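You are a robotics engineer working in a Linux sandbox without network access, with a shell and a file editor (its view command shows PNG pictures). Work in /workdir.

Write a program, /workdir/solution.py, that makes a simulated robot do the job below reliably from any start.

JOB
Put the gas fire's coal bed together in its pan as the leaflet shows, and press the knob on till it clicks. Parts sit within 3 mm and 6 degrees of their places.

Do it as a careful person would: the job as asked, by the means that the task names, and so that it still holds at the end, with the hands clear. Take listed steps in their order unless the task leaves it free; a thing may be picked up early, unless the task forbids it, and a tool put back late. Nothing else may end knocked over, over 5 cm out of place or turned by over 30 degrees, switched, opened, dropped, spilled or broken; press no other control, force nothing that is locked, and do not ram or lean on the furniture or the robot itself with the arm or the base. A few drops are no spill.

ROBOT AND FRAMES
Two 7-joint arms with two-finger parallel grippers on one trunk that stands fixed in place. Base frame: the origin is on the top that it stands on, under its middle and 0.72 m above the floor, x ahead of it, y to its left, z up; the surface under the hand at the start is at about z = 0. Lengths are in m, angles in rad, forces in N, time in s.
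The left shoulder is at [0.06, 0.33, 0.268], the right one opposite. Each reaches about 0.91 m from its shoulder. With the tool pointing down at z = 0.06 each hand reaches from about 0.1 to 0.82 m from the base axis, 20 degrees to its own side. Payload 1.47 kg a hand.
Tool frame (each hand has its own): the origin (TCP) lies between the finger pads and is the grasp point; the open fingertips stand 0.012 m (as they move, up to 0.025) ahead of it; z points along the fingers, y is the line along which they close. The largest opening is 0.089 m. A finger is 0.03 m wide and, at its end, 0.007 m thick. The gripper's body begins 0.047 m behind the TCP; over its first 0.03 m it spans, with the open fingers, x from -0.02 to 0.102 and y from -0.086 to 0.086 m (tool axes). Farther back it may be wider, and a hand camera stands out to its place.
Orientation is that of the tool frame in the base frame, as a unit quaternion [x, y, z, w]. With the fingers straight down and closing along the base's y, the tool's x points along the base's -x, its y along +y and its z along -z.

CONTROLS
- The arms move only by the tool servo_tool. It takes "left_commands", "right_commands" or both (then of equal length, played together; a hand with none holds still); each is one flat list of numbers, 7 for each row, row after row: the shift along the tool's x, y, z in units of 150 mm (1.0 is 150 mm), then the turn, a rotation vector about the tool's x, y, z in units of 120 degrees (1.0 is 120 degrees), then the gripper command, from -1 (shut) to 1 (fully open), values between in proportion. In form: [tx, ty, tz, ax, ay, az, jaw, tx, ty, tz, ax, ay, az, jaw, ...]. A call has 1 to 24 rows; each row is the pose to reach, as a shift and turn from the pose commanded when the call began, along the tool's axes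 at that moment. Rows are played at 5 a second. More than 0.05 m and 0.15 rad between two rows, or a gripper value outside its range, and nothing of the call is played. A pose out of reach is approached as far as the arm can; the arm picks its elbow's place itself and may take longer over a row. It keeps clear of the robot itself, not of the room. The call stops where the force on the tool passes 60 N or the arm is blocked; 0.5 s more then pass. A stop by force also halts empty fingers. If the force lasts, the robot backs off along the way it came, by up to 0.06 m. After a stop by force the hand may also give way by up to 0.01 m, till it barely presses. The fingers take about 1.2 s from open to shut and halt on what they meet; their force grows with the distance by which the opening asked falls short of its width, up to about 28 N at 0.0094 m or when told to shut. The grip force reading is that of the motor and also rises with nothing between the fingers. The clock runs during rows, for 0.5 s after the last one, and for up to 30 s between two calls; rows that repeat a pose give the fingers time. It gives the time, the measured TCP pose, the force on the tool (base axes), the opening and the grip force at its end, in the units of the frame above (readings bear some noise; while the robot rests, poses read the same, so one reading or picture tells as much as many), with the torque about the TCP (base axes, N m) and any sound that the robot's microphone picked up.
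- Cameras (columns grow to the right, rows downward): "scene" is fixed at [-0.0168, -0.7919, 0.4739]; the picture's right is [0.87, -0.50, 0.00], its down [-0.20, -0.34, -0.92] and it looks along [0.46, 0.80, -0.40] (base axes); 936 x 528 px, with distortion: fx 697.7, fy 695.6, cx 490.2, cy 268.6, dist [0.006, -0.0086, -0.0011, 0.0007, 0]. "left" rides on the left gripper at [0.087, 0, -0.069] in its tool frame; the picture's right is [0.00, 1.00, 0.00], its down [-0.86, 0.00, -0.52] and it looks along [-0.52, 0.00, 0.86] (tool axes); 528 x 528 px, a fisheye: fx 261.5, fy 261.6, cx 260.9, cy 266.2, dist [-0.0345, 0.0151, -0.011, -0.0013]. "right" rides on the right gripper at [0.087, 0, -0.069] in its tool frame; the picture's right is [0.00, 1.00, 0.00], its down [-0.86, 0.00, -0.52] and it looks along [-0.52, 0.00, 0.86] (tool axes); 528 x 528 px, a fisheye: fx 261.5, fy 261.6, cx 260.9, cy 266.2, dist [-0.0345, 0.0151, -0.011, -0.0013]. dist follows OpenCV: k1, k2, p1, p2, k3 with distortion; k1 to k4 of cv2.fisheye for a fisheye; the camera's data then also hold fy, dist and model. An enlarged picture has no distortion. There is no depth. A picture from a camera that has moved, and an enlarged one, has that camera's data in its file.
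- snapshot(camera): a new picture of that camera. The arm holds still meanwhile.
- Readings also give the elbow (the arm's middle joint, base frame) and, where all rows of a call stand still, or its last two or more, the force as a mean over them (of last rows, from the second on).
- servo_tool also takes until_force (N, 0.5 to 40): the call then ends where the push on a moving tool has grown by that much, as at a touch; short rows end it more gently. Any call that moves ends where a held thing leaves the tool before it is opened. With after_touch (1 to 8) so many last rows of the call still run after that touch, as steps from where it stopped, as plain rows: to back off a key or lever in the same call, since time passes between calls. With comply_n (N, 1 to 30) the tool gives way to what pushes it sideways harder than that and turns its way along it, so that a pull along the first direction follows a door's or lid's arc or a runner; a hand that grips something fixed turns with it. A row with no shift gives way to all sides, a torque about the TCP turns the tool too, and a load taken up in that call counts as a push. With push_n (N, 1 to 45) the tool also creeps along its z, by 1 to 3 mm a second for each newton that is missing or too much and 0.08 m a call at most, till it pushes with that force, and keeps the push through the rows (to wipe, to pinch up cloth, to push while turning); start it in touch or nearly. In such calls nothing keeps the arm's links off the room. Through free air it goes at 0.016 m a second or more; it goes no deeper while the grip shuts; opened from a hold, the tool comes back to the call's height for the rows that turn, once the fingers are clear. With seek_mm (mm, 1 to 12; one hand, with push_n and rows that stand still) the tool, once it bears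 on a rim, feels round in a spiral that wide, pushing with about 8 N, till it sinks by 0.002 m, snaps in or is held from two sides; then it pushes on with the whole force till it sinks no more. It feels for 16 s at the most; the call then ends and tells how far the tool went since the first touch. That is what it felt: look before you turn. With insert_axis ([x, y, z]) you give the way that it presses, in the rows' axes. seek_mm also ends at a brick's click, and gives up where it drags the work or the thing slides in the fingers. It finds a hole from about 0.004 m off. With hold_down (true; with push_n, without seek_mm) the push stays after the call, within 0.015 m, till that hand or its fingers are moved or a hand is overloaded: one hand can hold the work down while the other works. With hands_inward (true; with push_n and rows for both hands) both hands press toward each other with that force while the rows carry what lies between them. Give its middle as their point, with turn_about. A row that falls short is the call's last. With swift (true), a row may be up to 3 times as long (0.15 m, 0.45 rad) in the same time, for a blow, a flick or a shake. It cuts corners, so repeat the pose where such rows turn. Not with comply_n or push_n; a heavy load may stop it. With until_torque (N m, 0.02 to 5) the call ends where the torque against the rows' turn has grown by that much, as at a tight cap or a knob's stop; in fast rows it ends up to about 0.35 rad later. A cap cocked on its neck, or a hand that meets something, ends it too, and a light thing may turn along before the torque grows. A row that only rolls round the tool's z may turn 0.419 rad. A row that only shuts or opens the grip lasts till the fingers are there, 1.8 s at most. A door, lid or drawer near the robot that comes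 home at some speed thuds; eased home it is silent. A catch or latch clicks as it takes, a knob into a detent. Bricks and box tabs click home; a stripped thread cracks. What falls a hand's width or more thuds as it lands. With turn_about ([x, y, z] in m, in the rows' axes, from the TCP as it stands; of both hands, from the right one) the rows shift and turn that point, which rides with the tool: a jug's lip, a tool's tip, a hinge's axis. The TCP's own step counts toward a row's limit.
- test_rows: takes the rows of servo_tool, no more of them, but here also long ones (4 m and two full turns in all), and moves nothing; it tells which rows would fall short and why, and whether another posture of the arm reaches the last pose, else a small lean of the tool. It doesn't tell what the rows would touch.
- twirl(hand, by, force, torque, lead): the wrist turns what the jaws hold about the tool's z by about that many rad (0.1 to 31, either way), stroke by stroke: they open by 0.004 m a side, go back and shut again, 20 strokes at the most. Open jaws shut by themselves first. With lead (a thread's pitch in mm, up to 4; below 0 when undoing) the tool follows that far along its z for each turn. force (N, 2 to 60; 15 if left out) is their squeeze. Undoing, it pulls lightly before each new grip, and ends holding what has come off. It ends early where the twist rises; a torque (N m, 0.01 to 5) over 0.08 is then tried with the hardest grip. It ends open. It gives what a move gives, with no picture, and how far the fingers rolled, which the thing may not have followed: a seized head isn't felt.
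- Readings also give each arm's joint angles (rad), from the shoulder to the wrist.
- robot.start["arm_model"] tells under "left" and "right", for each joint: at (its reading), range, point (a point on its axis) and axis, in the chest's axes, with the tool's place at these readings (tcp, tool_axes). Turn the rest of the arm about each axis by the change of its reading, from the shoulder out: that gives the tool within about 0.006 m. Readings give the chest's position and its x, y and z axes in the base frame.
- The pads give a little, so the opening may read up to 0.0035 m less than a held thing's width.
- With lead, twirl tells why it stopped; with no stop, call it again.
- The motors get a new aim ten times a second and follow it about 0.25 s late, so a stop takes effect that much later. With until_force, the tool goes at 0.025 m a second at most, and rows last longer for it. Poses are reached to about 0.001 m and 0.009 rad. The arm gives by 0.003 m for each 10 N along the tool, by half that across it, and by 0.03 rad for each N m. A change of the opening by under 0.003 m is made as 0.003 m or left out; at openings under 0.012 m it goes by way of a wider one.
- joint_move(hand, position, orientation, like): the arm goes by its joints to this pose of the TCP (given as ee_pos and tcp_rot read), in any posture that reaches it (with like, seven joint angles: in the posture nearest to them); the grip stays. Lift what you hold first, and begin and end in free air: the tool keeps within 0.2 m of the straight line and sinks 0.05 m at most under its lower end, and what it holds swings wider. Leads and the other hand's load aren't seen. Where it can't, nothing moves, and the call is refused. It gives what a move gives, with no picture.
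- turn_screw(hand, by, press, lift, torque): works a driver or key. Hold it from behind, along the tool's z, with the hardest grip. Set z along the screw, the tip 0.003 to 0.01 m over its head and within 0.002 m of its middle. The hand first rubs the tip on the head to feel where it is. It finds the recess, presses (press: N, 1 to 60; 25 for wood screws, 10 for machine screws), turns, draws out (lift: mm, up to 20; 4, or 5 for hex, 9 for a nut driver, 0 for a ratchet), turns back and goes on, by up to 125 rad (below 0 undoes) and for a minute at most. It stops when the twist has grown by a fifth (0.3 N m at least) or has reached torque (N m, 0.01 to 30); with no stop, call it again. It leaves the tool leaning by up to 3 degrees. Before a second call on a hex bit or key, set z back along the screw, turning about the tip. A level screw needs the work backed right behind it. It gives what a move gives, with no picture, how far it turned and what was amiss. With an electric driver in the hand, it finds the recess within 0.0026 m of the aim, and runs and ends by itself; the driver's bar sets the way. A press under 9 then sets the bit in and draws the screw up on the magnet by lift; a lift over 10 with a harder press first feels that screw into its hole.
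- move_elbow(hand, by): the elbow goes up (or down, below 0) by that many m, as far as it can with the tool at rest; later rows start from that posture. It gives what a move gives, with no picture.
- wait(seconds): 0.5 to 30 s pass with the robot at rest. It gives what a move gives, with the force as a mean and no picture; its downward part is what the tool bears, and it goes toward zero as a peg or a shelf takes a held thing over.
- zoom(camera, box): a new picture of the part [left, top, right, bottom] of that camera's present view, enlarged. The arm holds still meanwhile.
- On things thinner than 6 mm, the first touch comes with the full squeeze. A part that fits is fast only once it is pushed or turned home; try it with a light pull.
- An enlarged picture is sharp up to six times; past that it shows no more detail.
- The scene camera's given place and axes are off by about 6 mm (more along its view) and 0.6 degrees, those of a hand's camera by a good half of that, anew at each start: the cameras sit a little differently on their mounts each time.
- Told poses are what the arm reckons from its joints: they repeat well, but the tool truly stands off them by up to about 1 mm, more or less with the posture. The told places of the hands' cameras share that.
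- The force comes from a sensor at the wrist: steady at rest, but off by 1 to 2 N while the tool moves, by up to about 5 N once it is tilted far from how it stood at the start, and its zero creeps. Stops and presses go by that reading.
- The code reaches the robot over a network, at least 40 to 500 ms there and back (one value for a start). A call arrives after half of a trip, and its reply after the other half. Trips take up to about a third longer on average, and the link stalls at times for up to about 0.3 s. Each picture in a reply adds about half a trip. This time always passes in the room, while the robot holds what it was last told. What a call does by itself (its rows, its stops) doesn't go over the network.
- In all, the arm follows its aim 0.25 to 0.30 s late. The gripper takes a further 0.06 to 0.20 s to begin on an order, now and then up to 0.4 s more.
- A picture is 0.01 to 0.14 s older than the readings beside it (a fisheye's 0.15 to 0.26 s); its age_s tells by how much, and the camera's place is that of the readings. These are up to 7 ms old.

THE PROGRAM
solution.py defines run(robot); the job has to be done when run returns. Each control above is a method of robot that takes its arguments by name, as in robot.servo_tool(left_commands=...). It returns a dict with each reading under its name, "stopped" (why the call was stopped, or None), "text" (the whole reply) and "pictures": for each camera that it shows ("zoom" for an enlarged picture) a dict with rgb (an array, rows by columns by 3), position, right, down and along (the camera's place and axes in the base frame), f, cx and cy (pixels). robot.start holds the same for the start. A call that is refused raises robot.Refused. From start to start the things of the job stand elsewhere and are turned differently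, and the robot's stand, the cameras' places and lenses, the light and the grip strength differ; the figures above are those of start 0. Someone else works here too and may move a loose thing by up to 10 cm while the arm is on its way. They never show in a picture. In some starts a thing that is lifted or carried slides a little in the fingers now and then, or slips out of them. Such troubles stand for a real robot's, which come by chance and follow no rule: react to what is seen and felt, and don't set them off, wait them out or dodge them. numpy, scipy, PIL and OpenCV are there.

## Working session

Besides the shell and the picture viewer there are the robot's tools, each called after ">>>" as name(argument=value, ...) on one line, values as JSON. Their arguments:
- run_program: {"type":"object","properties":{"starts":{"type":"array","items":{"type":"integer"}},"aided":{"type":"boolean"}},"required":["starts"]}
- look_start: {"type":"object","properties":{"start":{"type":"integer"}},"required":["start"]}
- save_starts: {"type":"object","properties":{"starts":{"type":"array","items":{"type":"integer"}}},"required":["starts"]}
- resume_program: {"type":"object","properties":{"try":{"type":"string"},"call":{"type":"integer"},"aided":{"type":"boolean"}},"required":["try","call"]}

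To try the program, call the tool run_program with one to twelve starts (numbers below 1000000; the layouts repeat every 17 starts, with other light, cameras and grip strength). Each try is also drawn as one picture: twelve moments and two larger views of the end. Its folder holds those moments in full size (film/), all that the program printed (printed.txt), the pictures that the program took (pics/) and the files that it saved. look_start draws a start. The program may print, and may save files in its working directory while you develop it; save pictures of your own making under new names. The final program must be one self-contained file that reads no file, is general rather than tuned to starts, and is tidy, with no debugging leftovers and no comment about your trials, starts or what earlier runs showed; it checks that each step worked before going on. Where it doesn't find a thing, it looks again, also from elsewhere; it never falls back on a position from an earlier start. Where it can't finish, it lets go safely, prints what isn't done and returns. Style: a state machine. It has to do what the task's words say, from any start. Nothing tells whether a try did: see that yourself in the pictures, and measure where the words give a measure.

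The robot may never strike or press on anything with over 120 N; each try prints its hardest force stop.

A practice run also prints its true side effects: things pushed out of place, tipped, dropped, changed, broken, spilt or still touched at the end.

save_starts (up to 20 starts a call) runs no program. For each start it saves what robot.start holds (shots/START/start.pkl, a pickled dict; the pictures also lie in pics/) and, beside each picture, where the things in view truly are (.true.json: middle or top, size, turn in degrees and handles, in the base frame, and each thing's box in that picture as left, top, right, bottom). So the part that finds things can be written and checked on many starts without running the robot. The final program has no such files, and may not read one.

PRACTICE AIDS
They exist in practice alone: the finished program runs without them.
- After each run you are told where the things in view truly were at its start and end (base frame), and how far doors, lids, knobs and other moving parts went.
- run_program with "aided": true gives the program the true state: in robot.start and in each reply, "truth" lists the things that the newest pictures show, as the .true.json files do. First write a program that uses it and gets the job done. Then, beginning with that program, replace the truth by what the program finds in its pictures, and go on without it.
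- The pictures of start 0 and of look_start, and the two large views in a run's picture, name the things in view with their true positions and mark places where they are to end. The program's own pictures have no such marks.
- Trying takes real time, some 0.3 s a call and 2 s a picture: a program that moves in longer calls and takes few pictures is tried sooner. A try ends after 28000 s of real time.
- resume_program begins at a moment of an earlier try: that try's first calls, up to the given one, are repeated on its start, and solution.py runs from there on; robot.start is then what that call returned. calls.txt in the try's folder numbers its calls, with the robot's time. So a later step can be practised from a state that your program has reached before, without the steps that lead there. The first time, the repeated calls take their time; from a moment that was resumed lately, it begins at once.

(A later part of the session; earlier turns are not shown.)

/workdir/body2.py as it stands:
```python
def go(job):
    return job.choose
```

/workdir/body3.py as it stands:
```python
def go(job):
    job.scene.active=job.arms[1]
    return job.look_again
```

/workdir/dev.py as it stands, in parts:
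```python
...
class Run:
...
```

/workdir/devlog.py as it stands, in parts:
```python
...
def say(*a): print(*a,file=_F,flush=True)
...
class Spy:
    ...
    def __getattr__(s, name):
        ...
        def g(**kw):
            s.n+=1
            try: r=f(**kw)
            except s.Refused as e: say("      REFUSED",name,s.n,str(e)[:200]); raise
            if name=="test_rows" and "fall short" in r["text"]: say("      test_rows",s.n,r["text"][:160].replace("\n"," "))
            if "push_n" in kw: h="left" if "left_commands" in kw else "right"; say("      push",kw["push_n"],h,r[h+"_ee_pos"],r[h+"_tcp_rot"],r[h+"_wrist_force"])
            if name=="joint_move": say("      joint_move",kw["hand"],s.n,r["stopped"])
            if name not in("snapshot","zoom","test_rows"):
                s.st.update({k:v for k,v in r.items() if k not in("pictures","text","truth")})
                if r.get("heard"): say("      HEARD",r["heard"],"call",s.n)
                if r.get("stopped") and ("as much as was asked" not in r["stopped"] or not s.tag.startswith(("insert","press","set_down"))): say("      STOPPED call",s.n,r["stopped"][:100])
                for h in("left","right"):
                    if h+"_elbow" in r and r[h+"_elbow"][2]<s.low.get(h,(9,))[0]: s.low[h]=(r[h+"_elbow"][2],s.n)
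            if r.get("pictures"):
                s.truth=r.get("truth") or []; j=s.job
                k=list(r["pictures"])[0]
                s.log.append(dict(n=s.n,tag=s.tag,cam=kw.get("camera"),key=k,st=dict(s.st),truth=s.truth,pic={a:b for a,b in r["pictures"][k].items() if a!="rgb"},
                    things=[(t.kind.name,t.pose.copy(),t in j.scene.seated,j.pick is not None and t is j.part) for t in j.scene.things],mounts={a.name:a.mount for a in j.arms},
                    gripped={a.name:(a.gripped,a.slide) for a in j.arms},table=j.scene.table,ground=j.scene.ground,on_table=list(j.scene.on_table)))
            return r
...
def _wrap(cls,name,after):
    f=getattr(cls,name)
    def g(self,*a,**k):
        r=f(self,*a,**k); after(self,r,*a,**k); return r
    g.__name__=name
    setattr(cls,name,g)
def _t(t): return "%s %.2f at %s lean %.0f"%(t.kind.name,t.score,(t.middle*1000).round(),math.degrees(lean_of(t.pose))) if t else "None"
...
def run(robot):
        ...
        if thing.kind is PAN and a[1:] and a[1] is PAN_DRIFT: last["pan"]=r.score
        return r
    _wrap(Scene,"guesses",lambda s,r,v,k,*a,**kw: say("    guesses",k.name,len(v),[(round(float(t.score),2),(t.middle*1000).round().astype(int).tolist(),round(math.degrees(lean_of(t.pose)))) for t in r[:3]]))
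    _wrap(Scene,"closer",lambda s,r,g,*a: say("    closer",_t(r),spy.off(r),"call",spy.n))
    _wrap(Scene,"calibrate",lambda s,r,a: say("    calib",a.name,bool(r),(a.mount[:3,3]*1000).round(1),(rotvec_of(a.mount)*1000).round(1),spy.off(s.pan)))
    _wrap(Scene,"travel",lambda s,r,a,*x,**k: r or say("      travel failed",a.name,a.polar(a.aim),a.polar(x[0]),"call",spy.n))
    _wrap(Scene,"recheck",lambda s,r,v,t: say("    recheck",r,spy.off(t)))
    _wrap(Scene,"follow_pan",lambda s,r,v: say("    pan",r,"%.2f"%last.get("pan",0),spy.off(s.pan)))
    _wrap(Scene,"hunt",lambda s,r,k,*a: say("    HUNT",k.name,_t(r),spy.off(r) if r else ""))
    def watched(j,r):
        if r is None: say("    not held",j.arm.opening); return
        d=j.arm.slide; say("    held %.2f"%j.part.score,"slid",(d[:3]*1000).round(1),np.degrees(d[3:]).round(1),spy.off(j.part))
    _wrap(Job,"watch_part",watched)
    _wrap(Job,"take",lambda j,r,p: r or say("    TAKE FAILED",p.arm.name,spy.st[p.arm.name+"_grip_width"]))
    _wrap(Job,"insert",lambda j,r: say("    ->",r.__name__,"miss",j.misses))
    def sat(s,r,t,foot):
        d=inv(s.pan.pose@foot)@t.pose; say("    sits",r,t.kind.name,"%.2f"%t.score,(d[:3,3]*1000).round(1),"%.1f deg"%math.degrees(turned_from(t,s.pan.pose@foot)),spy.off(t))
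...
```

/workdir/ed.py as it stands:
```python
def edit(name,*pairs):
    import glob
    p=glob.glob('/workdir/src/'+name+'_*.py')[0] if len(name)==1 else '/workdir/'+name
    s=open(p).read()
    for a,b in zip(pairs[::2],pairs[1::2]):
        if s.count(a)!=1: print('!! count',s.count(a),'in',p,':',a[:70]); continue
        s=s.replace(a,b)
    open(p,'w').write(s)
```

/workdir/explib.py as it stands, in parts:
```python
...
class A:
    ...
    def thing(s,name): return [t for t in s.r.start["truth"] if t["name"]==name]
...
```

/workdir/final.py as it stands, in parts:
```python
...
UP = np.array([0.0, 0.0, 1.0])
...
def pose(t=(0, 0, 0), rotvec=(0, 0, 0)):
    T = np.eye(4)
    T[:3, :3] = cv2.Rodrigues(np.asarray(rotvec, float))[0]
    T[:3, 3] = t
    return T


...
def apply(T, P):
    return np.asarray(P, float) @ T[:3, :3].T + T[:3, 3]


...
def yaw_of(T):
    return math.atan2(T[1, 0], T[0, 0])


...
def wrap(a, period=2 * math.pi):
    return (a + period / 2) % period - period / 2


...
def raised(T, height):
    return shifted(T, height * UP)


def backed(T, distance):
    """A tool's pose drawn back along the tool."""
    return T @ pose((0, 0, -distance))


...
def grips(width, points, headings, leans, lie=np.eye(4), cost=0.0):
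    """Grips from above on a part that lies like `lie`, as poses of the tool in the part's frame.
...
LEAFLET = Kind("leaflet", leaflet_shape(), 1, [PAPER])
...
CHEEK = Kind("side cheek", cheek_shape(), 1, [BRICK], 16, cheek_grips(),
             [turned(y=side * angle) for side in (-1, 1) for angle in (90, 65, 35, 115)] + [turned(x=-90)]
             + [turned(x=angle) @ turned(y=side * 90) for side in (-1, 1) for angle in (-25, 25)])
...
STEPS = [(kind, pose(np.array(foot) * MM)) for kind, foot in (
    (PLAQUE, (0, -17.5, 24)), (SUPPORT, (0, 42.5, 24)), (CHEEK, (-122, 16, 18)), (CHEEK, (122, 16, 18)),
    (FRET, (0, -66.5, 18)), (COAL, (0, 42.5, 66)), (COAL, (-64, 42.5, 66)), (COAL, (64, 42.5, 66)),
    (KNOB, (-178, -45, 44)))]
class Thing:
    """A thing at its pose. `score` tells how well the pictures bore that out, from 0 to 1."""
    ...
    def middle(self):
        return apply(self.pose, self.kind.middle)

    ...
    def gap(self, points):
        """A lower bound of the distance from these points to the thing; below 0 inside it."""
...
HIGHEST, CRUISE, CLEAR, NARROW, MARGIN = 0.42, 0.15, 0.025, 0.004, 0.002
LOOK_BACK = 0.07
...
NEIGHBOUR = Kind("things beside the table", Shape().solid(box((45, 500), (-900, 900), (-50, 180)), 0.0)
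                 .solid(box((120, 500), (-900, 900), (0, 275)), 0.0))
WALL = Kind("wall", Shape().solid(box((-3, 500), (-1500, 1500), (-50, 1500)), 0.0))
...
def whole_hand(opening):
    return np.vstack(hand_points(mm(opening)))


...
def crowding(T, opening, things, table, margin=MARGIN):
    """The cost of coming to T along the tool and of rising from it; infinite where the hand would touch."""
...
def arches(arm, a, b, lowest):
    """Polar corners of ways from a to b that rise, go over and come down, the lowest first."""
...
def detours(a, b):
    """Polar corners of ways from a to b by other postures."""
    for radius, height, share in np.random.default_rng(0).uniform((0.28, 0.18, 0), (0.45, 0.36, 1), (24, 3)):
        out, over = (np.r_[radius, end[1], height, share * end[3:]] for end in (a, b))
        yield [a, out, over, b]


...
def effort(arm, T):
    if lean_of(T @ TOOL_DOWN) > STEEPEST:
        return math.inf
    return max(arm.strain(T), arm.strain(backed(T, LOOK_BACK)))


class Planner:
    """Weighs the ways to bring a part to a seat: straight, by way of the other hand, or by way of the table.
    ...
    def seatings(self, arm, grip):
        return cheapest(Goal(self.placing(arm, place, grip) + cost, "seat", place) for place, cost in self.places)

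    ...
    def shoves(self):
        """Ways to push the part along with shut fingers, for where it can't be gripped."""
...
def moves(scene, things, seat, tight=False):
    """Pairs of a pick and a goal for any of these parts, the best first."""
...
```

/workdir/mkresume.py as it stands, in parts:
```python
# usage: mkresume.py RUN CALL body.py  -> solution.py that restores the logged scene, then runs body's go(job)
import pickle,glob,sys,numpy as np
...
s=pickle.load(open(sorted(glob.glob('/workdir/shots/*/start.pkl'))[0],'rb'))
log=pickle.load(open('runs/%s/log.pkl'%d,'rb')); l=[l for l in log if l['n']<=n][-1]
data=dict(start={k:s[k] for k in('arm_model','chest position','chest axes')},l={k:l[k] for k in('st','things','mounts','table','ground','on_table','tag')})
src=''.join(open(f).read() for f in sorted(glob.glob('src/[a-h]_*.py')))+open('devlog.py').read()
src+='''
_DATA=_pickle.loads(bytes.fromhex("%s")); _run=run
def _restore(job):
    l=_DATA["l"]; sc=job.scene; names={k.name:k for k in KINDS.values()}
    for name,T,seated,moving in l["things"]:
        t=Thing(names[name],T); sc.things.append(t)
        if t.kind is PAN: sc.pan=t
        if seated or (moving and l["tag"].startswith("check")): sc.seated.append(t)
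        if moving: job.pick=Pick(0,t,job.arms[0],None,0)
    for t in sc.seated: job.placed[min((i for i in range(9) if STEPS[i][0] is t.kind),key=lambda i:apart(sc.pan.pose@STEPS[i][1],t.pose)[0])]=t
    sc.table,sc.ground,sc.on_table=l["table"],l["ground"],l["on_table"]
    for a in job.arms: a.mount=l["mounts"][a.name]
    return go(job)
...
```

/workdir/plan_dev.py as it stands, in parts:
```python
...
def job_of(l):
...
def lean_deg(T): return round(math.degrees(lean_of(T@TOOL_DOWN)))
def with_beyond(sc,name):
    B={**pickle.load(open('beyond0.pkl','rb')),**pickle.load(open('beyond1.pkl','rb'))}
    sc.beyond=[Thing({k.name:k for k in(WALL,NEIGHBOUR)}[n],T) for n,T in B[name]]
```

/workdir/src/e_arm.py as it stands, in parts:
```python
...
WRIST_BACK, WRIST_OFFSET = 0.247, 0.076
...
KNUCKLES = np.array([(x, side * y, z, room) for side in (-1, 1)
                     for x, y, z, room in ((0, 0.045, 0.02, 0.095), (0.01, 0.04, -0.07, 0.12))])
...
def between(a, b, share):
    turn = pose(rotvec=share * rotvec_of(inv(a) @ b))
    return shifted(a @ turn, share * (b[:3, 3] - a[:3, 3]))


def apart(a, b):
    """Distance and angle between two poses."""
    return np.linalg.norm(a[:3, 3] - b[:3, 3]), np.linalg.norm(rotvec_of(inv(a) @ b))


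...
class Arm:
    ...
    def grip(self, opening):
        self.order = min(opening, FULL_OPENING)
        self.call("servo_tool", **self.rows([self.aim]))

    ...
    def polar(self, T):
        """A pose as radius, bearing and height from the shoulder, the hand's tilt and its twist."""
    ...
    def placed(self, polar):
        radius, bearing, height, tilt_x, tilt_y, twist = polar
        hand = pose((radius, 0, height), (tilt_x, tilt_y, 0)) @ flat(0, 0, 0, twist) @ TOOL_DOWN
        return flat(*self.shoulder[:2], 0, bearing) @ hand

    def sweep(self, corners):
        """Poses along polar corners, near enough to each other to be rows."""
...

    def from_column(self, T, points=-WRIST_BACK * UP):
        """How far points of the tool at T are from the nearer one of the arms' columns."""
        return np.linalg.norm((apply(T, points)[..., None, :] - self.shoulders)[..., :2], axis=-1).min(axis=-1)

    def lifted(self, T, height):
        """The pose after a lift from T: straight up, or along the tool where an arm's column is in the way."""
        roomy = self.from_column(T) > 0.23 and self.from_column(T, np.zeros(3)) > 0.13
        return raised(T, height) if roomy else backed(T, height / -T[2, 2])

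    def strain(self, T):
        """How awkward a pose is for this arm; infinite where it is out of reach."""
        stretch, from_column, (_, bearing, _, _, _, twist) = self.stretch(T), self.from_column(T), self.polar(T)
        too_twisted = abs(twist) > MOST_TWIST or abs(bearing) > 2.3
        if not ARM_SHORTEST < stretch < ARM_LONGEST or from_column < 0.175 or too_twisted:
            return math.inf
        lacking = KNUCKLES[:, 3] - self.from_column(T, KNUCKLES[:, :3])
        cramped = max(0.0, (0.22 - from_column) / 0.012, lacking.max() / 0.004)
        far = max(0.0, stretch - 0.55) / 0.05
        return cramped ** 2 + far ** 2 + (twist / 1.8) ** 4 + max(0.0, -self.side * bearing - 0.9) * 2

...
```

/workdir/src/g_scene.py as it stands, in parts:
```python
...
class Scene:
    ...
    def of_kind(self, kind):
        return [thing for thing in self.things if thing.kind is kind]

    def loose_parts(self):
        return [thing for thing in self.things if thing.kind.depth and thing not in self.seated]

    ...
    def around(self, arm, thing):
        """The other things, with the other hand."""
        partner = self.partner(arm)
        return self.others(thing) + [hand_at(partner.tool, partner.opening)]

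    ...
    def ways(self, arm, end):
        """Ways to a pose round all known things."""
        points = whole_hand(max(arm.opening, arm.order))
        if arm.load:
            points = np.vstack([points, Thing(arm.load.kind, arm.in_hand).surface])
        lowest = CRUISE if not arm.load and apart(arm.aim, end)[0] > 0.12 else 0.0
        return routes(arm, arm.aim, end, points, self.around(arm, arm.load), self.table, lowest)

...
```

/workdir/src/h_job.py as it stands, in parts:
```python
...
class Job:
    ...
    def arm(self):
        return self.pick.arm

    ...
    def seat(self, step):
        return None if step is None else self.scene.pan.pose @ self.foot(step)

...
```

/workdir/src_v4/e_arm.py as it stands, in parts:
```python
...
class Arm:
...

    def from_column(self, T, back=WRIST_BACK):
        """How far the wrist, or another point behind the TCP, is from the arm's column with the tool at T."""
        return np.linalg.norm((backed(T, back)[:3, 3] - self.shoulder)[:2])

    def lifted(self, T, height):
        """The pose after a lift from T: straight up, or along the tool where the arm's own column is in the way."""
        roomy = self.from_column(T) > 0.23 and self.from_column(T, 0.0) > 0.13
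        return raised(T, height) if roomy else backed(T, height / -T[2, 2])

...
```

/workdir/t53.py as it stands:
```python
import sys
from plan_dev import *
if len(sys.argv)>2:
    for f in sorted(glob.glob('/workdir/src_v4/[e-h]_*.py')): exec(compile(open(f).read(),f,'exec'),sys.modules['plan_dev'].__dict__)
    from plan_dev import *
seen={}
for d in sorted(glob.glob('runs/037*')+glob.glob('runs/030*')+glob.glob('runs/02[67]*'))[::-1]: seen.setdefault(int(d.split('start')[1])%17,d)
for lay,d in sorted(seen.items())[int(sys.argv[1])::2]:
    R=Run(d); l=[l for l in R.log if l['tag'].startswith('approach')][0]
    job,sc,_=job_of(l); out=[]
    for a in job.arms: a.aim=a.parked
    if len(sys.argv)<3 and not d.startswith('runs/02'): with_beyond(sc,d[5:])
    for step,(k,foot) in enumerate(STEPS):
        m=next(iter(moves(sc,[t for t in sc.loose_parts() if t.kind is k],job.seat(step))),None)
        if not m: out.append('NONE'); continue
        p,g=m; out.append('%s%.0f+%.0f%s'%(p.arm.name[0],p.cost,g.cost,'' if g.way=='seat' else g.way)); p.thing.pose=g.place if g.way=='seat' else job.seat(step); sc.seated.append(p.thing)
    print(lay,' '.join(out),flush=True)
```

```bash
cd /workdir && grep -h -A0 "CHOSE side cheek" runs/037_start154/dev.txt runs/038_start171/dev.txt; cat > t54.py <<'EOF'
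from plan_dev import *
rows=[]
for d in sorted(glob.glob('runs/03[078]*')+glob.glob('runs/02[5-7]*')):
    try: log=pickle.load(open(d+'/log.pkl','rb'))
    except Exception: continue
    best={}
    for l in log:
        h=l['cam']
        if h not in('left','right'): continue
        T=pose(l['st'][h+'_ee_pos'],Rotation.from_quat(l['st'][h+'_tcp_rot']).as_rotvec()); o=np.array([0.06,-0.33 if h=='left' else 0.33])
        w=np.linalg.norm(backed(T,WRIST_BACK)[:2,3]-o); k=(KNUCKLES[:,3]-np.linalg.norm(apply(T,KNUCKLES[:,:3])[:,:2]-o,axis=1)).max()
        if w<best.get(h,(9,))[0]: best[h]=(round(w,3),round(k,3),round(backed(T,WRIST_BACK)[2,3],2),lean_deg(T),h,d[5:],l['tag'])
    rows+=best.values()
for r in sorted(rows)[:12]: print(*r)
R=Run('037_start154'); l=[l for l in R.log if l['tag'].startswith('approach side')][-1]; job,sc,cur=job_of(l); print(cur.middle,l['cam'],job.arms[0].tool,job.arms[1].tool)
EOF
python t54.py
```

```text
CHOSE side cheek left step 2 cost 2.9 lean 0 width 0.014 open 0.034
--
CHOSE side cheek left step 3 cost 3.7 lean 15 width 0.014 open 0.034
--
CHOSE side cheek right step 3 cost 5.2 lean 15 width 0.014 open 0.034
--
CHOSE side cheek left step 2 cost 3.1 lean 0 width 0.014 open 0.034
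--
CHOSE side cheek left step 3 cost 3.1 lean 0 width 0.014 open 0.034
0.096 -0.042 0.48 17 right 030_start165 calibrate
0.107 -0.041 0.41 15 left 025_start144 approach side cheek
0.109 -0.055 0.47 17 right 030_start166 calibrate
0.11 -0.054 0.47 17 right 027_start149 calibrate
0.11 -0.053 0.47 17 right 030_start149 calibrate
0.131 -0.074 0.47 17 right 027_start152 calibrate
0.137 -0.024 0.34 17 right 026_start137 sample 6
0.152 -0.091 0.47 17 right 025_start146 calibrate
0.152 -0.091 0.47 17 right 030_start163 calibrate
0.152 -0.091 0.47 17 right 037_start163 calibrate
0.153 -0.094 0.48 17 right 030_start153 calibrate
0.153 -0.093 0.48 17 right 038_start170 calibrate
[ 0.129 -0.135  0.05 ] right [[ 0.541  0.841 -0.005  0.223]
 [ 0.841 -0.541 -0.003  0.583]
 [-0.005 -0.003 -1.     0.34 ]
 [ 0.     0.     0.     1.   ]] [[ 0.818 -0.53   0.222  0.133]
 [-0.514 -0.848 -0.132 -0.137]
 [ 0.258 -0.006 -0.966  0.164]
 [ 0.     0.     0.     1.   ]]
```

```bash
cd /workdir && python - <<'EOF'
from ed import edit
edit('e','''        """How far points of the tool at T are from the nearer one of the arms' columns."""
        return np.linalg.norm((apply(T, points)[..., None, :] - self.shoulders)[..., :2], axis=-1).min(axis=-1)
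''','''        """How far the wrist, or another point behind the TCP, is from the arm's column with the tool at T."""
        return np.linalg.norm((backed(T, back)[:3, 3] - self.shoulder)[:2])
''','def from_column(self, T, points=-WRIST_BACK * UP):','def from_column(self, T, back=WRIST_BACK):',
'''or along the tool where an arm's column is in the way."""
        roomy = self.from_column(T) > 0.23 and self.from_column(T, np.zeros(3)) > 0.13''','''or along the tool where the arm's own column is in the way."""
        roomy = self.from_column(T) > 0.23 and self.from_column(T, 0.0) > 0.13''',
'''        lacking = KNUCKLES[:, 3] - self.from_column(T, KNUCKLES[:, :3])''','''        knuckles = apply(T, KNUCKLES[:, :3]) - self.shoulders[:, None]
        lacking = KNUCKLES[:, 3] - np.linalg.norm(knuckles[..., :2], axis=2)''')
edit('mkresume.py',"l={k:l[k] for k in('st','things','mounts','table','ground','on_table','tag')})","l={k:l[k] for k in('st','things','mounts','table','ground','on_table','tag')},beyond=l.get('beyond') or {**pickle.load(open('beyond0.pkl','rb')),**pickle.load(open('beyond1.pkl','rb'))}.get(d,[]))",
'''    for a in job.arms: a.mount''','''    sc.beyond=[Thing({k.name:k for k in(WALL,NEIGHBOUR)}[n],T) for n,T in _DATA["beyond"]]
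    for a in job.arms: a.mount''')
edit('devlog.py','on_table=list(j.scene.on_table)))','on_table=list(j.scene.on_table),beyond=[(b.kind.name,b.pose) for b in j.scene.beyond]))',
'''    _wrap(Scene,"hunt"''','''    _wrap(Scene,"find_table_edges",lambda s,r,v: say("    edges",[(b.kind.name[:4],round(float(np.linalg.norm(b.pose[:2,3])),3),round(math.degrees(wrap(yaw_of(b.pose),math.pi/2)),1)) for b in s.beyond],[_t(t) for t in s.of_kind(LEAFLET)]))
    _wrap(Scene,"hunt"''')
edit('plan_dev.py',"    for a in job.arms:\n        a.mount=","    sc.beyond=[Thing({k.name:k for k in(WALL,NEIGHBOUR)}[n],T) for n,T in l.get('beyond',[])]\n    for a in job.arms:\n        a.mount=")
EOF
(python t53.py 0 > b1.txt 2>&1 & python t53.py 1 > b2.txt 2>&1; wait); cat b1.txt b2.txt | sort -n > new.txt; diff old.txt new.txt
cat > t55.py <<'EOF'
from plan_dev import *
import time
name='038_start177'; R=Run(name)
for n in (388,526,607,746,884):
    l=[l for l in R.log if l['n']<=n][-1]; job,sc,ch=job_of(l); with_beyond(sc,name); t=time.time(); out=[]
    for a in job.arms: a.aim=a.parked
    for tight in(False,True):
        ms=list(moves(sc,[ch],job.seat(3),tight)); out.append((len(ms),[(p.arm.name,round(float(p.cost),1),round(float(g.cost),1),g.way) for p,g in ms[:1]]))
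    sh=Planner(sc,ch,None).shoves()
    print(ch.middle.round(3),out,'shoves',len(sh),[(p.arm.name,round(float(p.cost),1),round(float(g.cost),1),apply(g.place,CHEEK.middle)[:2].round(3).tolist()) for p,g in sh[:12:3]],'%.0fs'%(time.time()-t))
EOF
python t55.py
```

```text
2c2
< 1 l2+5 l1+2 l3+1 l4+1 l1+0 l0+4 l0+4 r1+4 l3+1
---
> 1 l2+5 l1+2 l3+1 NONE l1+0 l0+4 l0+4 r1+4 l3+1
[ 0.198 -0.409  0.028] [(0, []), (0, [])] shoves 24 [('right', 1.1, 40.6, [0.297, -0.352]), ('right', 0.0, 46.8, [0.26, -0.302]), ('right', 0.9, 60.9, [0.198, -0.453]), ('right', 6.2, 57.4, [0.22, -0.447])] 5s
[ 0.219 -0.309  0.007] [(6, [('left', 11.5, 41.4, 'hand')]), (58, [('left', 11.5, 41.4, 'hand')])] shoves 24 [('left', 1.9, 52.9, [0.249, -0.326]), ('right', 8.9, 52.9, [0.249, -0.326]), ('right', 16.4, 51.5, [0.249, -0.326]), ('left', 27.5, 46.6, [0.262, -0.32])] 27s
[ 0.199 -0.292  0.007] [(3, [('left', 14.2, 41.4, 'hand')]), (40, [('left', 5.3, 41.0, 'hand')])] shoves 14 [('left', 8.0, 24.9, [0.261, -0.185]), ('left', 4.0, 49.5, [0.137, -0.185]), ('right', 16.5, 48.1, [0.254, -0.324]), ('right', 31.6, 52.9, [0.261, -0.309])] 19s
[ 0.14  -0.206  0.007] [(12, [('left', 33.2, 39.7, 'hand')]), (49, [('left', 23.3, 40.3, 'hand')])] shoves 24 [('left', 3.6, 28.3, [0.124, -0.144]), ('left', 2.3, 30.6, [0.221, -0.227]), ('left', 2.3, 32.0, [0.221, -0.227]), ('left', 4.6, 32.6, [0.103, -0.142])] 31s
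[ 0.081 -0.145  0.007] [(24, [('left', 2.9, 39.7, 'hand')]), (60, [('right', 5.2, 37.0, 'hand')])] shoves 24 [('left', 2.9, 28.0, [0.135, -0.145]), ('left', 4.0, 31.0, [0.135, -0.145]), ('left', 4.1, 32.5, [0.135, -0.145]), ('left', 4.9, 32.5, [0.135, -0.145])] 52s
```

```bash
cd /workdir && cat > t56.py <<'EOF'
from plan_dev import *
np.set_printoptions(precision=3,suppress=True,linewidth=200)
for name in ('037_start154','038_start171'):
  R=Run(name); l=[l for l in R.log if l['tag'].startswith('approach')][0]
  job,sc,_=job_of(l); with_beyond(sc,name)
  for a in job.arms: a.aim=a.parked
  for step,(k,foot) in enumerate(STEPS[:4]):
    ts=[t for t in sc.loose_parts() if t.kind is k]
    if step==3:
        P=Planner(sc,ts[0],job.seat(3)); print(ts[0].middle,[(p.arm.name,round(float(p.cost),1),lean_deg(ts[0].pose@p.grip.tool),len(P.seatings(p.arm,p.grip))) for p in P.picks])
        for arm in job.arms:
          for g in CHEEK.grips[:20]:
            T=ts[0].pose@g.tool; H=apply(T,whole_hand(0.022)); print(arm.name,lean_deg(T),'%.1f'%effort(arm,T),'%.3f'%arm.from_column(T),'%.2f'%arm.polar(T)[5],[(o.kind.name,round(float(c),1)) for o in P.others if (c:=crowding(T,0.022,[o],-1))>0])
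        break
    p,g=next(iter(moves(sc,ts,job.seat(step)))); p.thing.pose=g.place; sc.seated.append(p.thing)
  break
EOF
python t56.py; grep -A4 "CHOSE side cheek left step 3" runs/037_start154/dev.txt | cut -c1-200
```

```text
[0.459 0.858 0.05 ] []
left 0 1.6 0.674 0.49 [('things beside the table', inf)]
left 15 0.0 0.613 0.50 [('things beside the table', inf)]
left 15 inf 0.737 0.49 [('things beside the table', inf)]
left 25 inf 0.777 0.48 [('things beside the table', inf)]
left 35 0.0 0.542 0.50 [('things beside the table', inf)]
left 0 6.3 0.674 -2.65 [('things beside the table', inf)]
left 15 inf 0.737 -2.65 [('things beside the table', inf)]
left 15 4.7 0.613 -2.65 [('things beside the table', inf)]
left 25 4.6 0.575 -2.64 [('things beside the table', inf)]
left 35 inf 0.815 -2.66 [('things beside the table', inf)]
left 0 2.5 0.688 0.48 [('things beside the table', inf)]
left 15 0.0 0.627 0.48 [('things beside the table', inf)]
left 15 inf 0.751 0.48 [('things beside the table', inf)]
left 25 inf 0.792 0.47 [('things beside the table', inf)]
left 35 0.0 0.555 0.49 [('things beside the table', inf)]
left 0 7.2 0.688 -2.66 [('things beside the table', inf)]
left 15 inf 0.751 -2.67 [('things beside the table', inf)]
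left 15 4.8 0.627 -2.66 [('things beside the table', inf)]
left 25 4.7 0.589 -2.65 [('things beside the table', inf)]
left 35 inf 0.830 -2.67 [('things beside the table', inf)]
right 0 inf 1.267 0.18 [('things beside the table', inf)]
right 15 inf 1.198 0.18 [('things beside the table', inf)]
right 15 inf 1.336 0.18 [('things beside the table', inf)]
right 25 inf 1.380 0.17 [('things beside the table', inf)]
right 35 inf 1.114 0.18 [('things beside the table', inf)]
right 0 inf 1.267 -2.97 [('things beside the table', inf)]
right 15 inf 1.336 -2.97 [('things beside the table', inf)]
right 15 inf 1.198 -2.96 [('things beside the table', inf)]
right 25 inf 1.154 -2.96 [('things beside the table', inf)]
right 35 inf 1.421 -2.97 [('things beside the table', inf)]
right 0 inf 1.283 0.17 [('things beside the table', inf)]
right 15 inf 1.213 0.17 [('things beside the table', inf)]
right 15 inf 1.352 0.17 [('things beside the table', inf)]
right 25 inf 1.396 0.17 [('things beside the table', inf)]
right 35 inf 1.129 0.18 [('things beside the table', inf)]
right 0 inf 1.283 -2.97 [('things beside the table', inf)]
right 15 inf 1.352 -2.97 [('things beside the table', inf)]
right 15 inf 1.213 -2.97 [('things beside the table', inf)]
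right 25 inf 1.170 -2.97 [('things beside the table', inf)]
right 35 inf 1.437 -2.97 [('things beside the table', inf)]
CHOSE side cheek left step 3 cost 3.7 lean 15 width 0.014 open 0.034
approach side cheek call 248 t 453 cpu 111
    recheck False err [ 40.5 527.8 -10.3] tilt 0/0 dyaw 88
    TRUTH [([0.419, 0.33, 0.06], [0.014, 0.104, 0.1], -96.0, 0), ([0.129, -0.135, 0.05], [0.014, 0.104, 0.1], -122.0, 0)]
look_again side cheek call 253 t 462 cpu 111
```

```bash
cd /workdir && python mkresume.py 038_start177 305 body3.py && python -c "import solution" && echo ok
```

```text
ok
```

>>> resume_program(try="038_start177", call=305, aided=true)

```text
start 177: the program ran to its end; ended at 1556 s after 597 calls; force stops 0; side effects: none; picture: runs/039_start177/film.png
truly, at the start (base frame, m): burner pan middle [0.355, 0.042, 0.029], turned -96.0 degrees; burner plaque middle [0.344, 0.278, 0.013], turned -6.0 degrees; coal support middle [0.371, 0.398, 0.025], turned -4.0 degrees; moulded coal middle [0.459, -0.227, 0.021], turned -98.0 degrees; moulded coal middle [0.543, -0.255, 0.021], turned -61.0 degrees; moulded coal middle [0.47, -0.412, 0.021], turned 70.0 degrees; side cheek middle [0.188, -0.396, 0.058], turned -101.0 degrees; side cheek middle [0.176, -0.455, 0.058], turned -101.0 degrees; brass fret middle [0.357, -0.278, 0.044], turned -96.0 degrees; valve knob middle [0.169, 0.119, 0.011], turned 143.0 degrees; gas fire leaflet middle [0.605, 0.027, 0.132], turned -89.0 degrees; fret stand middle [0.357, -0.278, 0.011], turned -96.0 degrees; cheek rack middle [0.182, -0.426, 0.011], turned -101.0 degrees
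truly, at the end (base frame, m): burner pan middle [0.355, 0.042, 0.029], turned -96.0 degrees; burner plaque middle [0.334, 0.013, 0.037], turned -96.0 degrees; coal support middle [0.394, 0.007, 0.049], turned -96.0 degrees; moulded coal middle [0.393, 0.006, 0.087], turned -96.0 degrees; moulded coal middle [0.386, -0.057, 0.087], turned -96.0 degrees; moulded coal middle [0.401, 0.07, 0.087], turned -97.0 degrees; side cheek middle [0.381, 0.131, 0.068], turned -96.0 degrees; side cheek middle [0.355, -0.111, 0.068], turned -96.0 degrees; brass fret middle [0.286, 0.019, 0.054], turned -96.0 degrees; valve knob middle [0.326, 0.194, 0.055], turned -164.0 degrees; cedar slat middle [0.217, -0.824, 0.076], turned -97.0 degrees; cedar slat middle [0.262, -0.829, 0.076], turned -97.0 degrees; cheek rack middle [0.182, -0.426, 0.011], turned -101.0 degrees; verandah post middle [0.475, 0.625, 0.079], turned -97.0 degrees; cedar slat middle [0.306, -0.835, 0.076], turned -97.0 degrees; fretwork beam middle [0.42, 0.703, 0.03], turned -97.0 degrees
The coal bed is laid and the knob has clicked on.
```

```bash
cd /workdir && grep -E "DROP|STOPPED|HUNT|CHOSE|END|REFUSED|GOAL|closer" runs/039_start177/dev.txt | cut -c1-170 | head -24; python mkresume.py 038_start178 456 body3.py && python -c "import solution" && echo ok
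```

```text
    closer side cheek 0.69 at [ 198. -409.   28.] lean 89 err [ 0.  -0.3 -1.3] tilt 89/90 dyaw -151 call 34
    HUNT side cheek side cheek 0.69 at [ 198. -409.   28.] lean 89 err [ 0.  -0.3 -1.3] tilt 89/90 dyaw -151
CHOSE side cheek right step None cost 1.1 lean 15 width 0.000 open 0.000
    closer side cheek 0.73 at [ 284. -347.   20.] lean 90 err [ 0.4  0.  -0.7] tilt 90/90 dyaw -1 call 67
CHOSE side cheek right step 3 cost 6.0 lean 16 width 0.069 open 0.089
    GOAL table 171.2 yaw 119 tilt 75
      STOPPED call 97 stopped in row 9 (right hand): the force on the tool changed by as much as was asked; the commanded 
    closer side cheek 0.68 at [ 287. -348.   20.] lean 90 err [0.1 0.2 0. ] tilt 90/90 dyaw -2 call 121
CHOSE side cheek right step 3 cost 4.6 lean 15 width 0.069 open 0.089
    GOAL table 169.7 yaw 119 tilt 70
      STOPPED call 171 stopped in row 8 (right hand): the force on the tool changed by as much as was asked; the commanded 
    closer side cheek 0.69 at [ 290. -348.   19.] lean 90 err [0.1 0.3 0.2] tilt 90/90 dyaw -0 call 195
CHOSE side cheek right step 3 cost 4.1 lean 14 width 0.069 open 0.089
    GOAL table 168.4 yaw -174 tilt 70
    closer side cheek 0.72 at [160. -13.   7.] lean 90 err [-1.  -0.9 -0.4] tilt 90/90 dyaw -75 call 276
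CHOSE side cheek right step 3 cost 3.0 lean 0 width 0.069 open 0.089
    GOAL hand 36.8 yaw 7 tilt 45
    GOAL seat 0.7 yaw 0 tilt 0
CHOSE brass fret right step 4 cost 2.2 lean 12 width 0.010 open 0.030
    closer brass fret 0.75 at [ 370. -279.   44.] lean 0 err [-0.3 -0.1  0.3] tilt 0/0 dyaw 0 call 372
    HUNT brass fret brass fret 0.75 at [ 370. -279.   44.] lean 0 err [-0.3 -0.1  0.3] tilt 0/0 dyaw 0
CHOSE brass fret right step 4 cost 2.3 lean 12 width 0.010 open 0.030
    GOAL seat 0.6 yaw 0 tilt 0
CHOSE moulded coal right step 5 cost 0.0 lean 0 width 0.046 open 0.066
ok
```

>>> resume_program(try="038_start178", call=456, aided=true)

```text
start 178: the program ran to its end; ended at 1109 s after 203 calls; force stops 0; side effects: none; picture: runs/040_start178/film.png
truly, at the start (base frame, m): burner pan middle [0.367, 0.107, 0.025], turned -79.0 degrees; burner plaque middle [0.328, 0.331, 0.009], turned 5.0 degrees; coal support middle [0.278, 0.42, 0.021], turned 23.0 degrees; moulded coal middle [0.472, -0.107, 0.017], turned -79.0 degrees; moulded coal middle [0.471, -0.18, 0.017], turned -14.0 degrees; moulded coal middle [0.554, -0.308, 0.017], turned 84.0 degrees; side cheek middle [0.237, -0.281, 0.054], turned -102.0 degrees; side cheek middle [0.225, -0.339, 0.054], turned -102.0 degrees; brass fret middle [0.393, -0.221, 0.04], turned -88.0 degrees; valve knob middle [0.096, 0.172, 0.007], turned 161.0 degrees; fret stand middle [0.393, -0.221, 0.007], turned -88.0 degrees; gas fire leaflet middle [0.595, 0.045, 0.128], turned -82.0 degrees; cheek rack middle [0.231, -0.31, 0.007], turned -102.0 degrees
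truly, at the end (base frame, m): burner pan middle [0.367, 0.107, 0.025], turned -79.0 degrees; burner plaque middle [0.355, 0.074, 0.033], turned -79.0 degrees; coal support middle [0.414, 0.085, 0.045], turned -79.0 degrees; moulded coal middle [0.401, 0.148, 0.083], turned -77.0 degrees; moulded coal middle [0.735, -0.216, 0.017], turned -65.0 degrees; moulded coal middle [0.413, 0.085, 0.083], turned -79.0 degrees; side cheek middle [0.365, 0.2, 0.064], turned -79.0 degrees; side cheek middle [0.412, -0.039, 0.064], turned -79.0 degrees; brass fret middle [0.308, 0.064, 0.05], turned -79.0 degrees; valve knob middle [0.096, 0.172, 0.007], turned 161.0 degrees; fretwork beam middle [0.207, 0.745, 0.026], turned -83.0 degrees; cedar slat middle [0.397, -0.783, 0.072], turned -83.0 degrees; post rack middle [0.281, 0.755, 0.009], turned -83.0 degrees; cedar slat middle [0.442, -0.777, 0.072], turned -83.0 degrees; cedar slat middle [0.487, -0.771, 0.072], turned -83.0 degrees; cheek rack middle [0.231, -0.31, 0.007], turned -102.0 degrees
Not finished: there is no way to take the moulded coal to its place. Not in place: moulded coal, valve knob. The knob has not clicked on.
```

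```bash
cd /workdir && sed -E 's/row [0-9, ]+\(row/(row/' runs/040_start178/dev.txt | tail -32 | cut -c1-190; echo; sed -E 's/row [0-9, ]+\(row/(row/' runs/039_start177/dev.txt | sed -n 12,48p | cut -c1-190
```

```text
CHOSE moulded coal left step 6 cost 1.0 lean 0 width 0.046 open 0.066
approach moulded coal call 125 t 923 cpu 16
    recheck True err [-0.2  0.  -1.4] tilt 0/0 dyaw -2
grasp moulded coal call 129 t 930 cpu 16
    recheck True err [-0.3 -0.2 -1.4] tilt 0/0 dyaw -2
lift moulded coal call 134 t 938 cpu 16
    held 0.93 slid [ 1.6 -0.5 -2. ] [-0.3 -0.7 -0.7] err [ 0.6 -0.7  1. ] tilt 1/0 dyaw -1
carry moulded coal call 137 t 940 cpu 16
    GOAL seat 6.1 yaw 0 tilt 0
align moulded coal call 139 t 944 cpu 17
    held 0.87 slid [ 1.6 -0.6 -2.1] [ 0.1  0.4 -0.2] err [ 0.6 -0.4  0.8] tilt 1/1 dyaw -1
    pan True 0.71 err [-0.5 -0.5 -1.1] tilt 0/0 dyaw 0
    held 0.88 slid [ 2.1 -0.4 -2. ] [ 0.  -2.1  0.4] err [ 1.2 -0.5  0.3] tilt 3/0 dyaw -2
    pan True 0.71 err [-0.3 -0.8 -1.1] tilt 0/0 dyaw 0
    held 0.83 slid [ 1.8 -0.6 -1.7] [ 0.  -1.9  0.4] err [ 1.1 -0.4  0.2] tilt 0/2 dyaw -2
    pan True 0.71 err [-0.2 -0.7 -1.2] tilt 0/0 dyaw 0
insert moulded coal call 148 t 952 cpu 17
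    -> release miss 0
check moulded coal call 152 t 958 cpu 17
    pan True 0.62 err [-0.1 -0.3 -1.7] tilt 0/0 dyaw 0
    sits True moulded coal 0.79 [ 0.5 -1.6  0.8] 0.0 deg err [-0.6 -0.5 -0.4] tilt 0/0 dyaw -1
seek moulded coal call 159 t 970 cpu 57
    guesses moulded coal 3 [(0.9, [735, -216, 17], 1), (0.66, [734, -217, 18], 10), (0.61, [735, -216, 18], 6)]
    closer moulded coal 0.94 at [ 735. -216.   15.] lean 0 err [-0.4  0.3 -1.4] tilt 0/0 dyaw -0 call 180
    HUNT moulded coal moulded coal 0.94 at [ 735. -216.   15.] lean 0 err [-0.4  0.3 -1.4] tilt 0/0 dyaw -0
seek moulded coal call 180 t 1024 cpu 99
    guesses moulded coal 3 [(0.9, [734, -216, 18], 3), (0.66, [734, -217, 18], 9), (0.63, [734, -217, 20], 10)]
    closer moulded coal 0.94 at [ 734. -216.   15.] lean 0 err [-0.8  0.1 -1.4] tilt 0/0 dyaw 0 call 200
    HUNT moulded coal moulded coal 0.94 at [ 734. -216.   15.] lean 0 err [-0.8  0.1 -1.4] tilt 0/0 dyaw 0
finish moulded coal call 200 t 1073 cpu 138
report moulded coal call 203 t 1109 cpu 138
END there is no way to take the moulded coal to its place calls 203 pics 44 t 1109 cpu 138 elbows {'left': (0.4591, 131), 'right': (0.4629, 182)} {'grasp': 3, 'insert': 3, 'look_again': 1}

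    closer side cheek 0.73 at [ 284. -347.   20.] lean 90 err [ 0.4  0.  -0.7] tilt 90/90 dyaw -1 call 67
CHOSE side cheek right step 3 cost 6.0 lean 16 width 0.069 open 0.089
approach side cheek call 68 t 688 cpu 51
    recheck True err [ 0.2 -0.8  0.2] tilt 90/90 dyaw 1
grasp side cheek call 74 t 702 cpu 51
    recheck True err [ 0.3 -0.6  0.2] tilt 90/90 dyaw -1
lift side cheek call 79 t 711 cpu 52
    held 0.92 slid [-0.1 -0.2  1.3] [ 0.4 -0.1  0.1] err [-0.1 -0.2  0.1] tilt 91/90 dyaw 2
carry side cheek call 82 t 714 cpu 52
      travel failed right [ 0.2  -0.2   0.08 -0.08  0.28 -2.57] [ 0.39  0.92  0.2   0.48 -0.63  2.28] call 82
    held 0.91 slid [-1.  -0.3  2.3] [ 0.4 -0.3  0.1] err [ 0.6  0.  -0.9] tilt 91/90 dyaw 1
      travel failed right [ 0.2  -0.2   0.08 -0.08  0.28 -2.57] [ 0.38  0.9   0.19  0.49 -0.61  2.56] call 84
    held 0.90 slid [-1.1 -0.3  2.2] [ 0.3 -0.1  0.1] err [ 0.6  0.  -1. ] tilt 91/90 dyaw 1
      travel failed right [ 0.2  -0.2   0.08 -0.08  0.28 -2.57] [ 0.37  0.96  0.26  0.45 -0.65  2.49] call 86
    held 0.91 slid [-1.3 -0.3  2.3] [0.3 0.1 0.1] err [ 0.7  0.1 -1.2] tilt 91/90 dyaw 2
      travel failed right [ 0.2  -0.2   0.08 -0.08  0.28 -2.57] [ 0.37  1.21  0.05 -0.09  0.25 -0.89] call 88
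    held 0.91 slid [-1.3 -0.2  2.2] [0.4 0.3 0. ] err [ 0.6  0.1 -1.2] tilt 91/90 dyaw 1
      travel failed right [ 0.2  -0.2   0.08 -0.08  0.28 -2.57] [ 0.34  1.17  0.05 -0.1   0.25 -0.86] call 90
    held 0.91 slid [-1.2 -0.2  1.9] [0.4 0.6 0.1] err [ 0.4 -0.  -1.1] tilt 91/90 dyaw 1
      travel failed right [ 0.2  -0.2   0.08 -0.08  0.28 -2.57] [ 0.37  1.32  0.05 -0.25  0.08  0.05] call 92
    held 0.93 slid [-1.2 -0.2  1.7] [0.3 0.9 0.1] err [ 0.4  0.  -1.1] tilt 91/90 dyaw 1
      travel failed right [ 0.2  -0.2   0.08 -0.08  0.28 -2.57] [ 0.38  1.26  0.05 -0.19  0.19 -0.42] call 94
    held 0.91 slid [-1.3 -0.2  1.6] [0.4 1.2 0.1] err [ 0.4  0.  -1.2] tilt 91/91 dyaw 2
    GOAL table 171.2 yaw 119 tilt 75
put_down side cheek call 96 t 759 cpu 88
      STOPPED call 97 stopped in row 9 (right hand): the force on the tool changed by as much as was asked; the commanded 
locate side cheek call 99 t 765 cpu 88
    closer side cheek 0.68 at [ 287. -348.   20.] lean 90 err [0.1 0.2 0. ] tilt 90/90 dyaw -2 call 121
inspect call 121 t 798 cpu 90
    pan True 0.84 err [-0.4 -0.4 -1.3] tilt 0/0 dyaw -0
    pan True 0.96 err [-0.5 -0.6 -1.8] tilt 0/0 dyaw -0
    sits True burner plaque 0.85 [-1.1  0.2  0.4] 0.1 deg err [-0.5 -0.7 -1.1] tilt 0/0 dyaw -0
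    pan True 0.83 err [ 0.1 -0.3 -1.2] tilt 0/0 dyaw -0
      holes 11.4 lean 0 views 1
      holes 0.0 lean 90 views 1
      holes 0.0 lean 180 views 1
      holes 0.0 lean 90 views 1
```

```bash
cd /workdir && cat > t57.py <<'EOF'
from plan_dev import *
np.set_printoptions(precision=3,suppress=True,linewidth=220)
for name,n,endp in (('039_start177',82,[0.39,0.92,0.2,0.48,-0.63,2.28]),('038_start175',966,[0.42,0.24,0.13,0.01,-0.31,0.08])):
    R=Run(name); l=[l for l in R.log if l['n']<=n+2][-1]; job,sc,cur=job_of(l); arm=job.arms[1]
    if not sc.beyond: with_beyond(sc,name)
    arm.load=cur; arm.order=0; points=np.vstack([whole_hand(arm.opening),Thing(cur.kind,arm.in_hand).surface]); things=sc.around(arm,cur)
    start,end=arm.tool,arm.placed(endp)
    def gaps(poses):
        moved=np.vstack([apply(T,points) for T in poses]); return np.minimum([t.gap(moved) for t in things]+[moved[:,2].min()-sc.table],CLEAR)
    names=[t.kind.name for t in things]+['table']; f=lambda g:[(a,round(float(b),4)) for a,b in zip(names,g) if b<CLEAR]
    print(name,'ends',f(gaps([start,end])),len(list(sc.ways(arm,end))))
    for corners in list(arches(arm,arm.polar(start),arm.polar(end),0))[:9]:
        poses=arm.sweep(corners); passed=poses+[between(p,q,0.5) for p,q in zip([start]+poses,poses)]
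        far=[T for T in passed if min(apart(T,start)[0],apart(T,end)[0])>=0.05]
        print(corners[1][:3],f(gaps(passed)),f(gaps(far)))
EOF
python t57.py
```

```text
039_start177 ends [('fret stand', 0.0078), ('brass fret', 0.0032)] 0
[ 0.25  -0.201  0.2  ] [('fret stand', 0.0234), ('brass fret', -0.0045)] [('brass fret', 0.0108)]
[ 0.26  -0.201  0.2  ] [('fret stand', 0.0234), ('brass fret', -0.0045)] [('brass fret', -0.0027)]
[ 0.3   -0.201  0.2  ] [('fret stand', 0.0234), ('brass fret', -0.0049)] [('brass fret', 0.0013)]
[ 0.25  -0.201  0.23 ] [('fret stand', 0.0233), ('brass fret', -0.0034)] [('brass fret', 0.0104)]
[ 0.26  -0.201  0.23 ] [('fret stand', 0.0233), ('brass fret', -0.0042)] [('brass fret', 0.0103)]
[ 0.3   -0.201  0.23 ] [('fret stand', 0.0233), ('brass fret', -0.0049)] [('brass fret', -0.0019)]
[ 0.25  -0.201  0.26 ] [('brass fret', -0.0022)] [('brass fret', 0.0046)]
[ 0.26  -0.201  0.26 ] [('brass fret', -0.0042)] [('brass fret', 0.0044)]
[ 0.3   -0.201  0.26 ] [('fret stand', 0.0232), ('brass fret', -0.0048)] [('brass fret', -0.003)]
038_start175 ends [('leaflet', 0.0052), ('side cheek', 0.018), ('moulded coal', 0.0223), ('table', 0.0219)] 0
[ 0.525 -0.007  0.13 ] [('leaflet', -0.0011), ('side cheek', 0.0024), ('moulded coal', 0.0223)] [('leaflet', -0.0009), ('side cheek', 0.0024)]
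[ 0.5   -0.007  0.13 ] [('leaflet', -0.0012), ('side cheek', -0.0029), ('moulded coal', 0.0223)] [('leaflet', 0.0011), ('side cheek', -0.0029)]
[ 0.36  -0.007  0.13 ] [('burner pan', 0.0131), ('leaflet', -0.0009), ('side cheek', 0.0097), ('moulded coal', 0.0223)] [('burner pan', 0.0131), ('leaflet', 0.0093), ('side cheek', 0.0097)]
[ 0.525 -0.007  0.16 ] [('leaflet', -0.0013), ('side cheek', 0.014), ('moulded coal', 0.0223)] [('leaflet', -0.0003), ('side cheek', 0.014)]
[ 0.5   -0.007  0.16 ] [('leaflet', 0.0008), ('side cheek', 0.0134), ('moulded coal', 0.0223)] [('leaflet', 0.0009), ('side cheek', 0.0134)]
[ 0.36  -0.007  0.16 ] [('burner pan', 0.0192), ('leaflet', -0.001), ('side cheek', 0.0107), ('moulded coal', 0.0223)] [('burner pan', 0.0218), ('leaflet', 0.0115), ('side cheek', 0.0107)]
[ 0.525 -0.007  0.19 ] [('leaflet', -0.0006), ('side cheek', 0.018), ('moulded coal', 0.0223)] [('leaflet', -0.0003)]
[ 0.5   -0.007  0.19 ] [('leaflet', -0.001), ('side cheek', 0.018), ('moulded coal', 0.0223)] [('leaflet', 0.0001)]
[ 0.36  -0.007  0.19 ] [('burner pan', 0.0221), ('leaflet', -0.0009), ('side cheek', 0.0113), ('moulded coal', 0.0223)] [('burner pan', 0.0239), ('leaflet', 0.0077), ('side cheek', 0.0113)]
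```

```bash
cd /workdir && python - <<'EOF'
from ed import edit
edit('f','''def routes(arm,''','''def withdrawals(arm, start, b, lowest):
    """Polar corners of ways to b that first go back along the tool, or straight up, and arch over from there."""
    for out in (backed(start, LOOK_BACK), raised(start, LOOK_BACK)):
        for corners in itertools.islice(arches(arm, arm.polar(out), b, lowest), 15):
            yield [arm.polar(start)] + corners


def routes(arm,''','for ways in (arches(arm, a, b, lowest), detours(a, b)):','for ways in (arches(arm, a, b, lowest), withdrawals(arm, start, b, lowest), detours(a, b)):')
EOF
python t57.py | grep ends; python mkresume.py 038_start173 372 body2.py && python -c "import solution" && python - <<'EOF'
import pickle
log=pickle.load(open('/workdir/runs/038_start173/log.pkl','rb'))
for l in log[-22:]: print(l['n'],l['tag'],[k for k,T,s,m in l['things']].count('side cheek'))
EOF
```

```text
039_start177 ends [('fret stand', 0.0078), ('brass fret', 0.0032)] 4
038_start175 ends [('leaflet', 0.0052), ('side cheek', 0.018), ('moulded coal', 0.0223), ('table', 0.0219)] 4
312 approach side cheek 2
316 grasp side cheek 2
320 lift side cheek 2
324 align side cheek 2
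327 align side cheek 2
336 check side cheek 2
341 seek side cheek 1
345 seek side cheek 1
349 seek side cheek 1
354 seek side cheek 1
359 seek side cheek 1
363 seek side cheek 1
367 seek side cheek 1
372 seek side cheek 1
376 seek side cheek 1
380 seek side cheek 1
384 seek side cheek 1
389 seek side cheek 1
394 seek side cheek 1
398 seek side cheek 1
402 seek side cheek 1
407 seek side cheek 1
```

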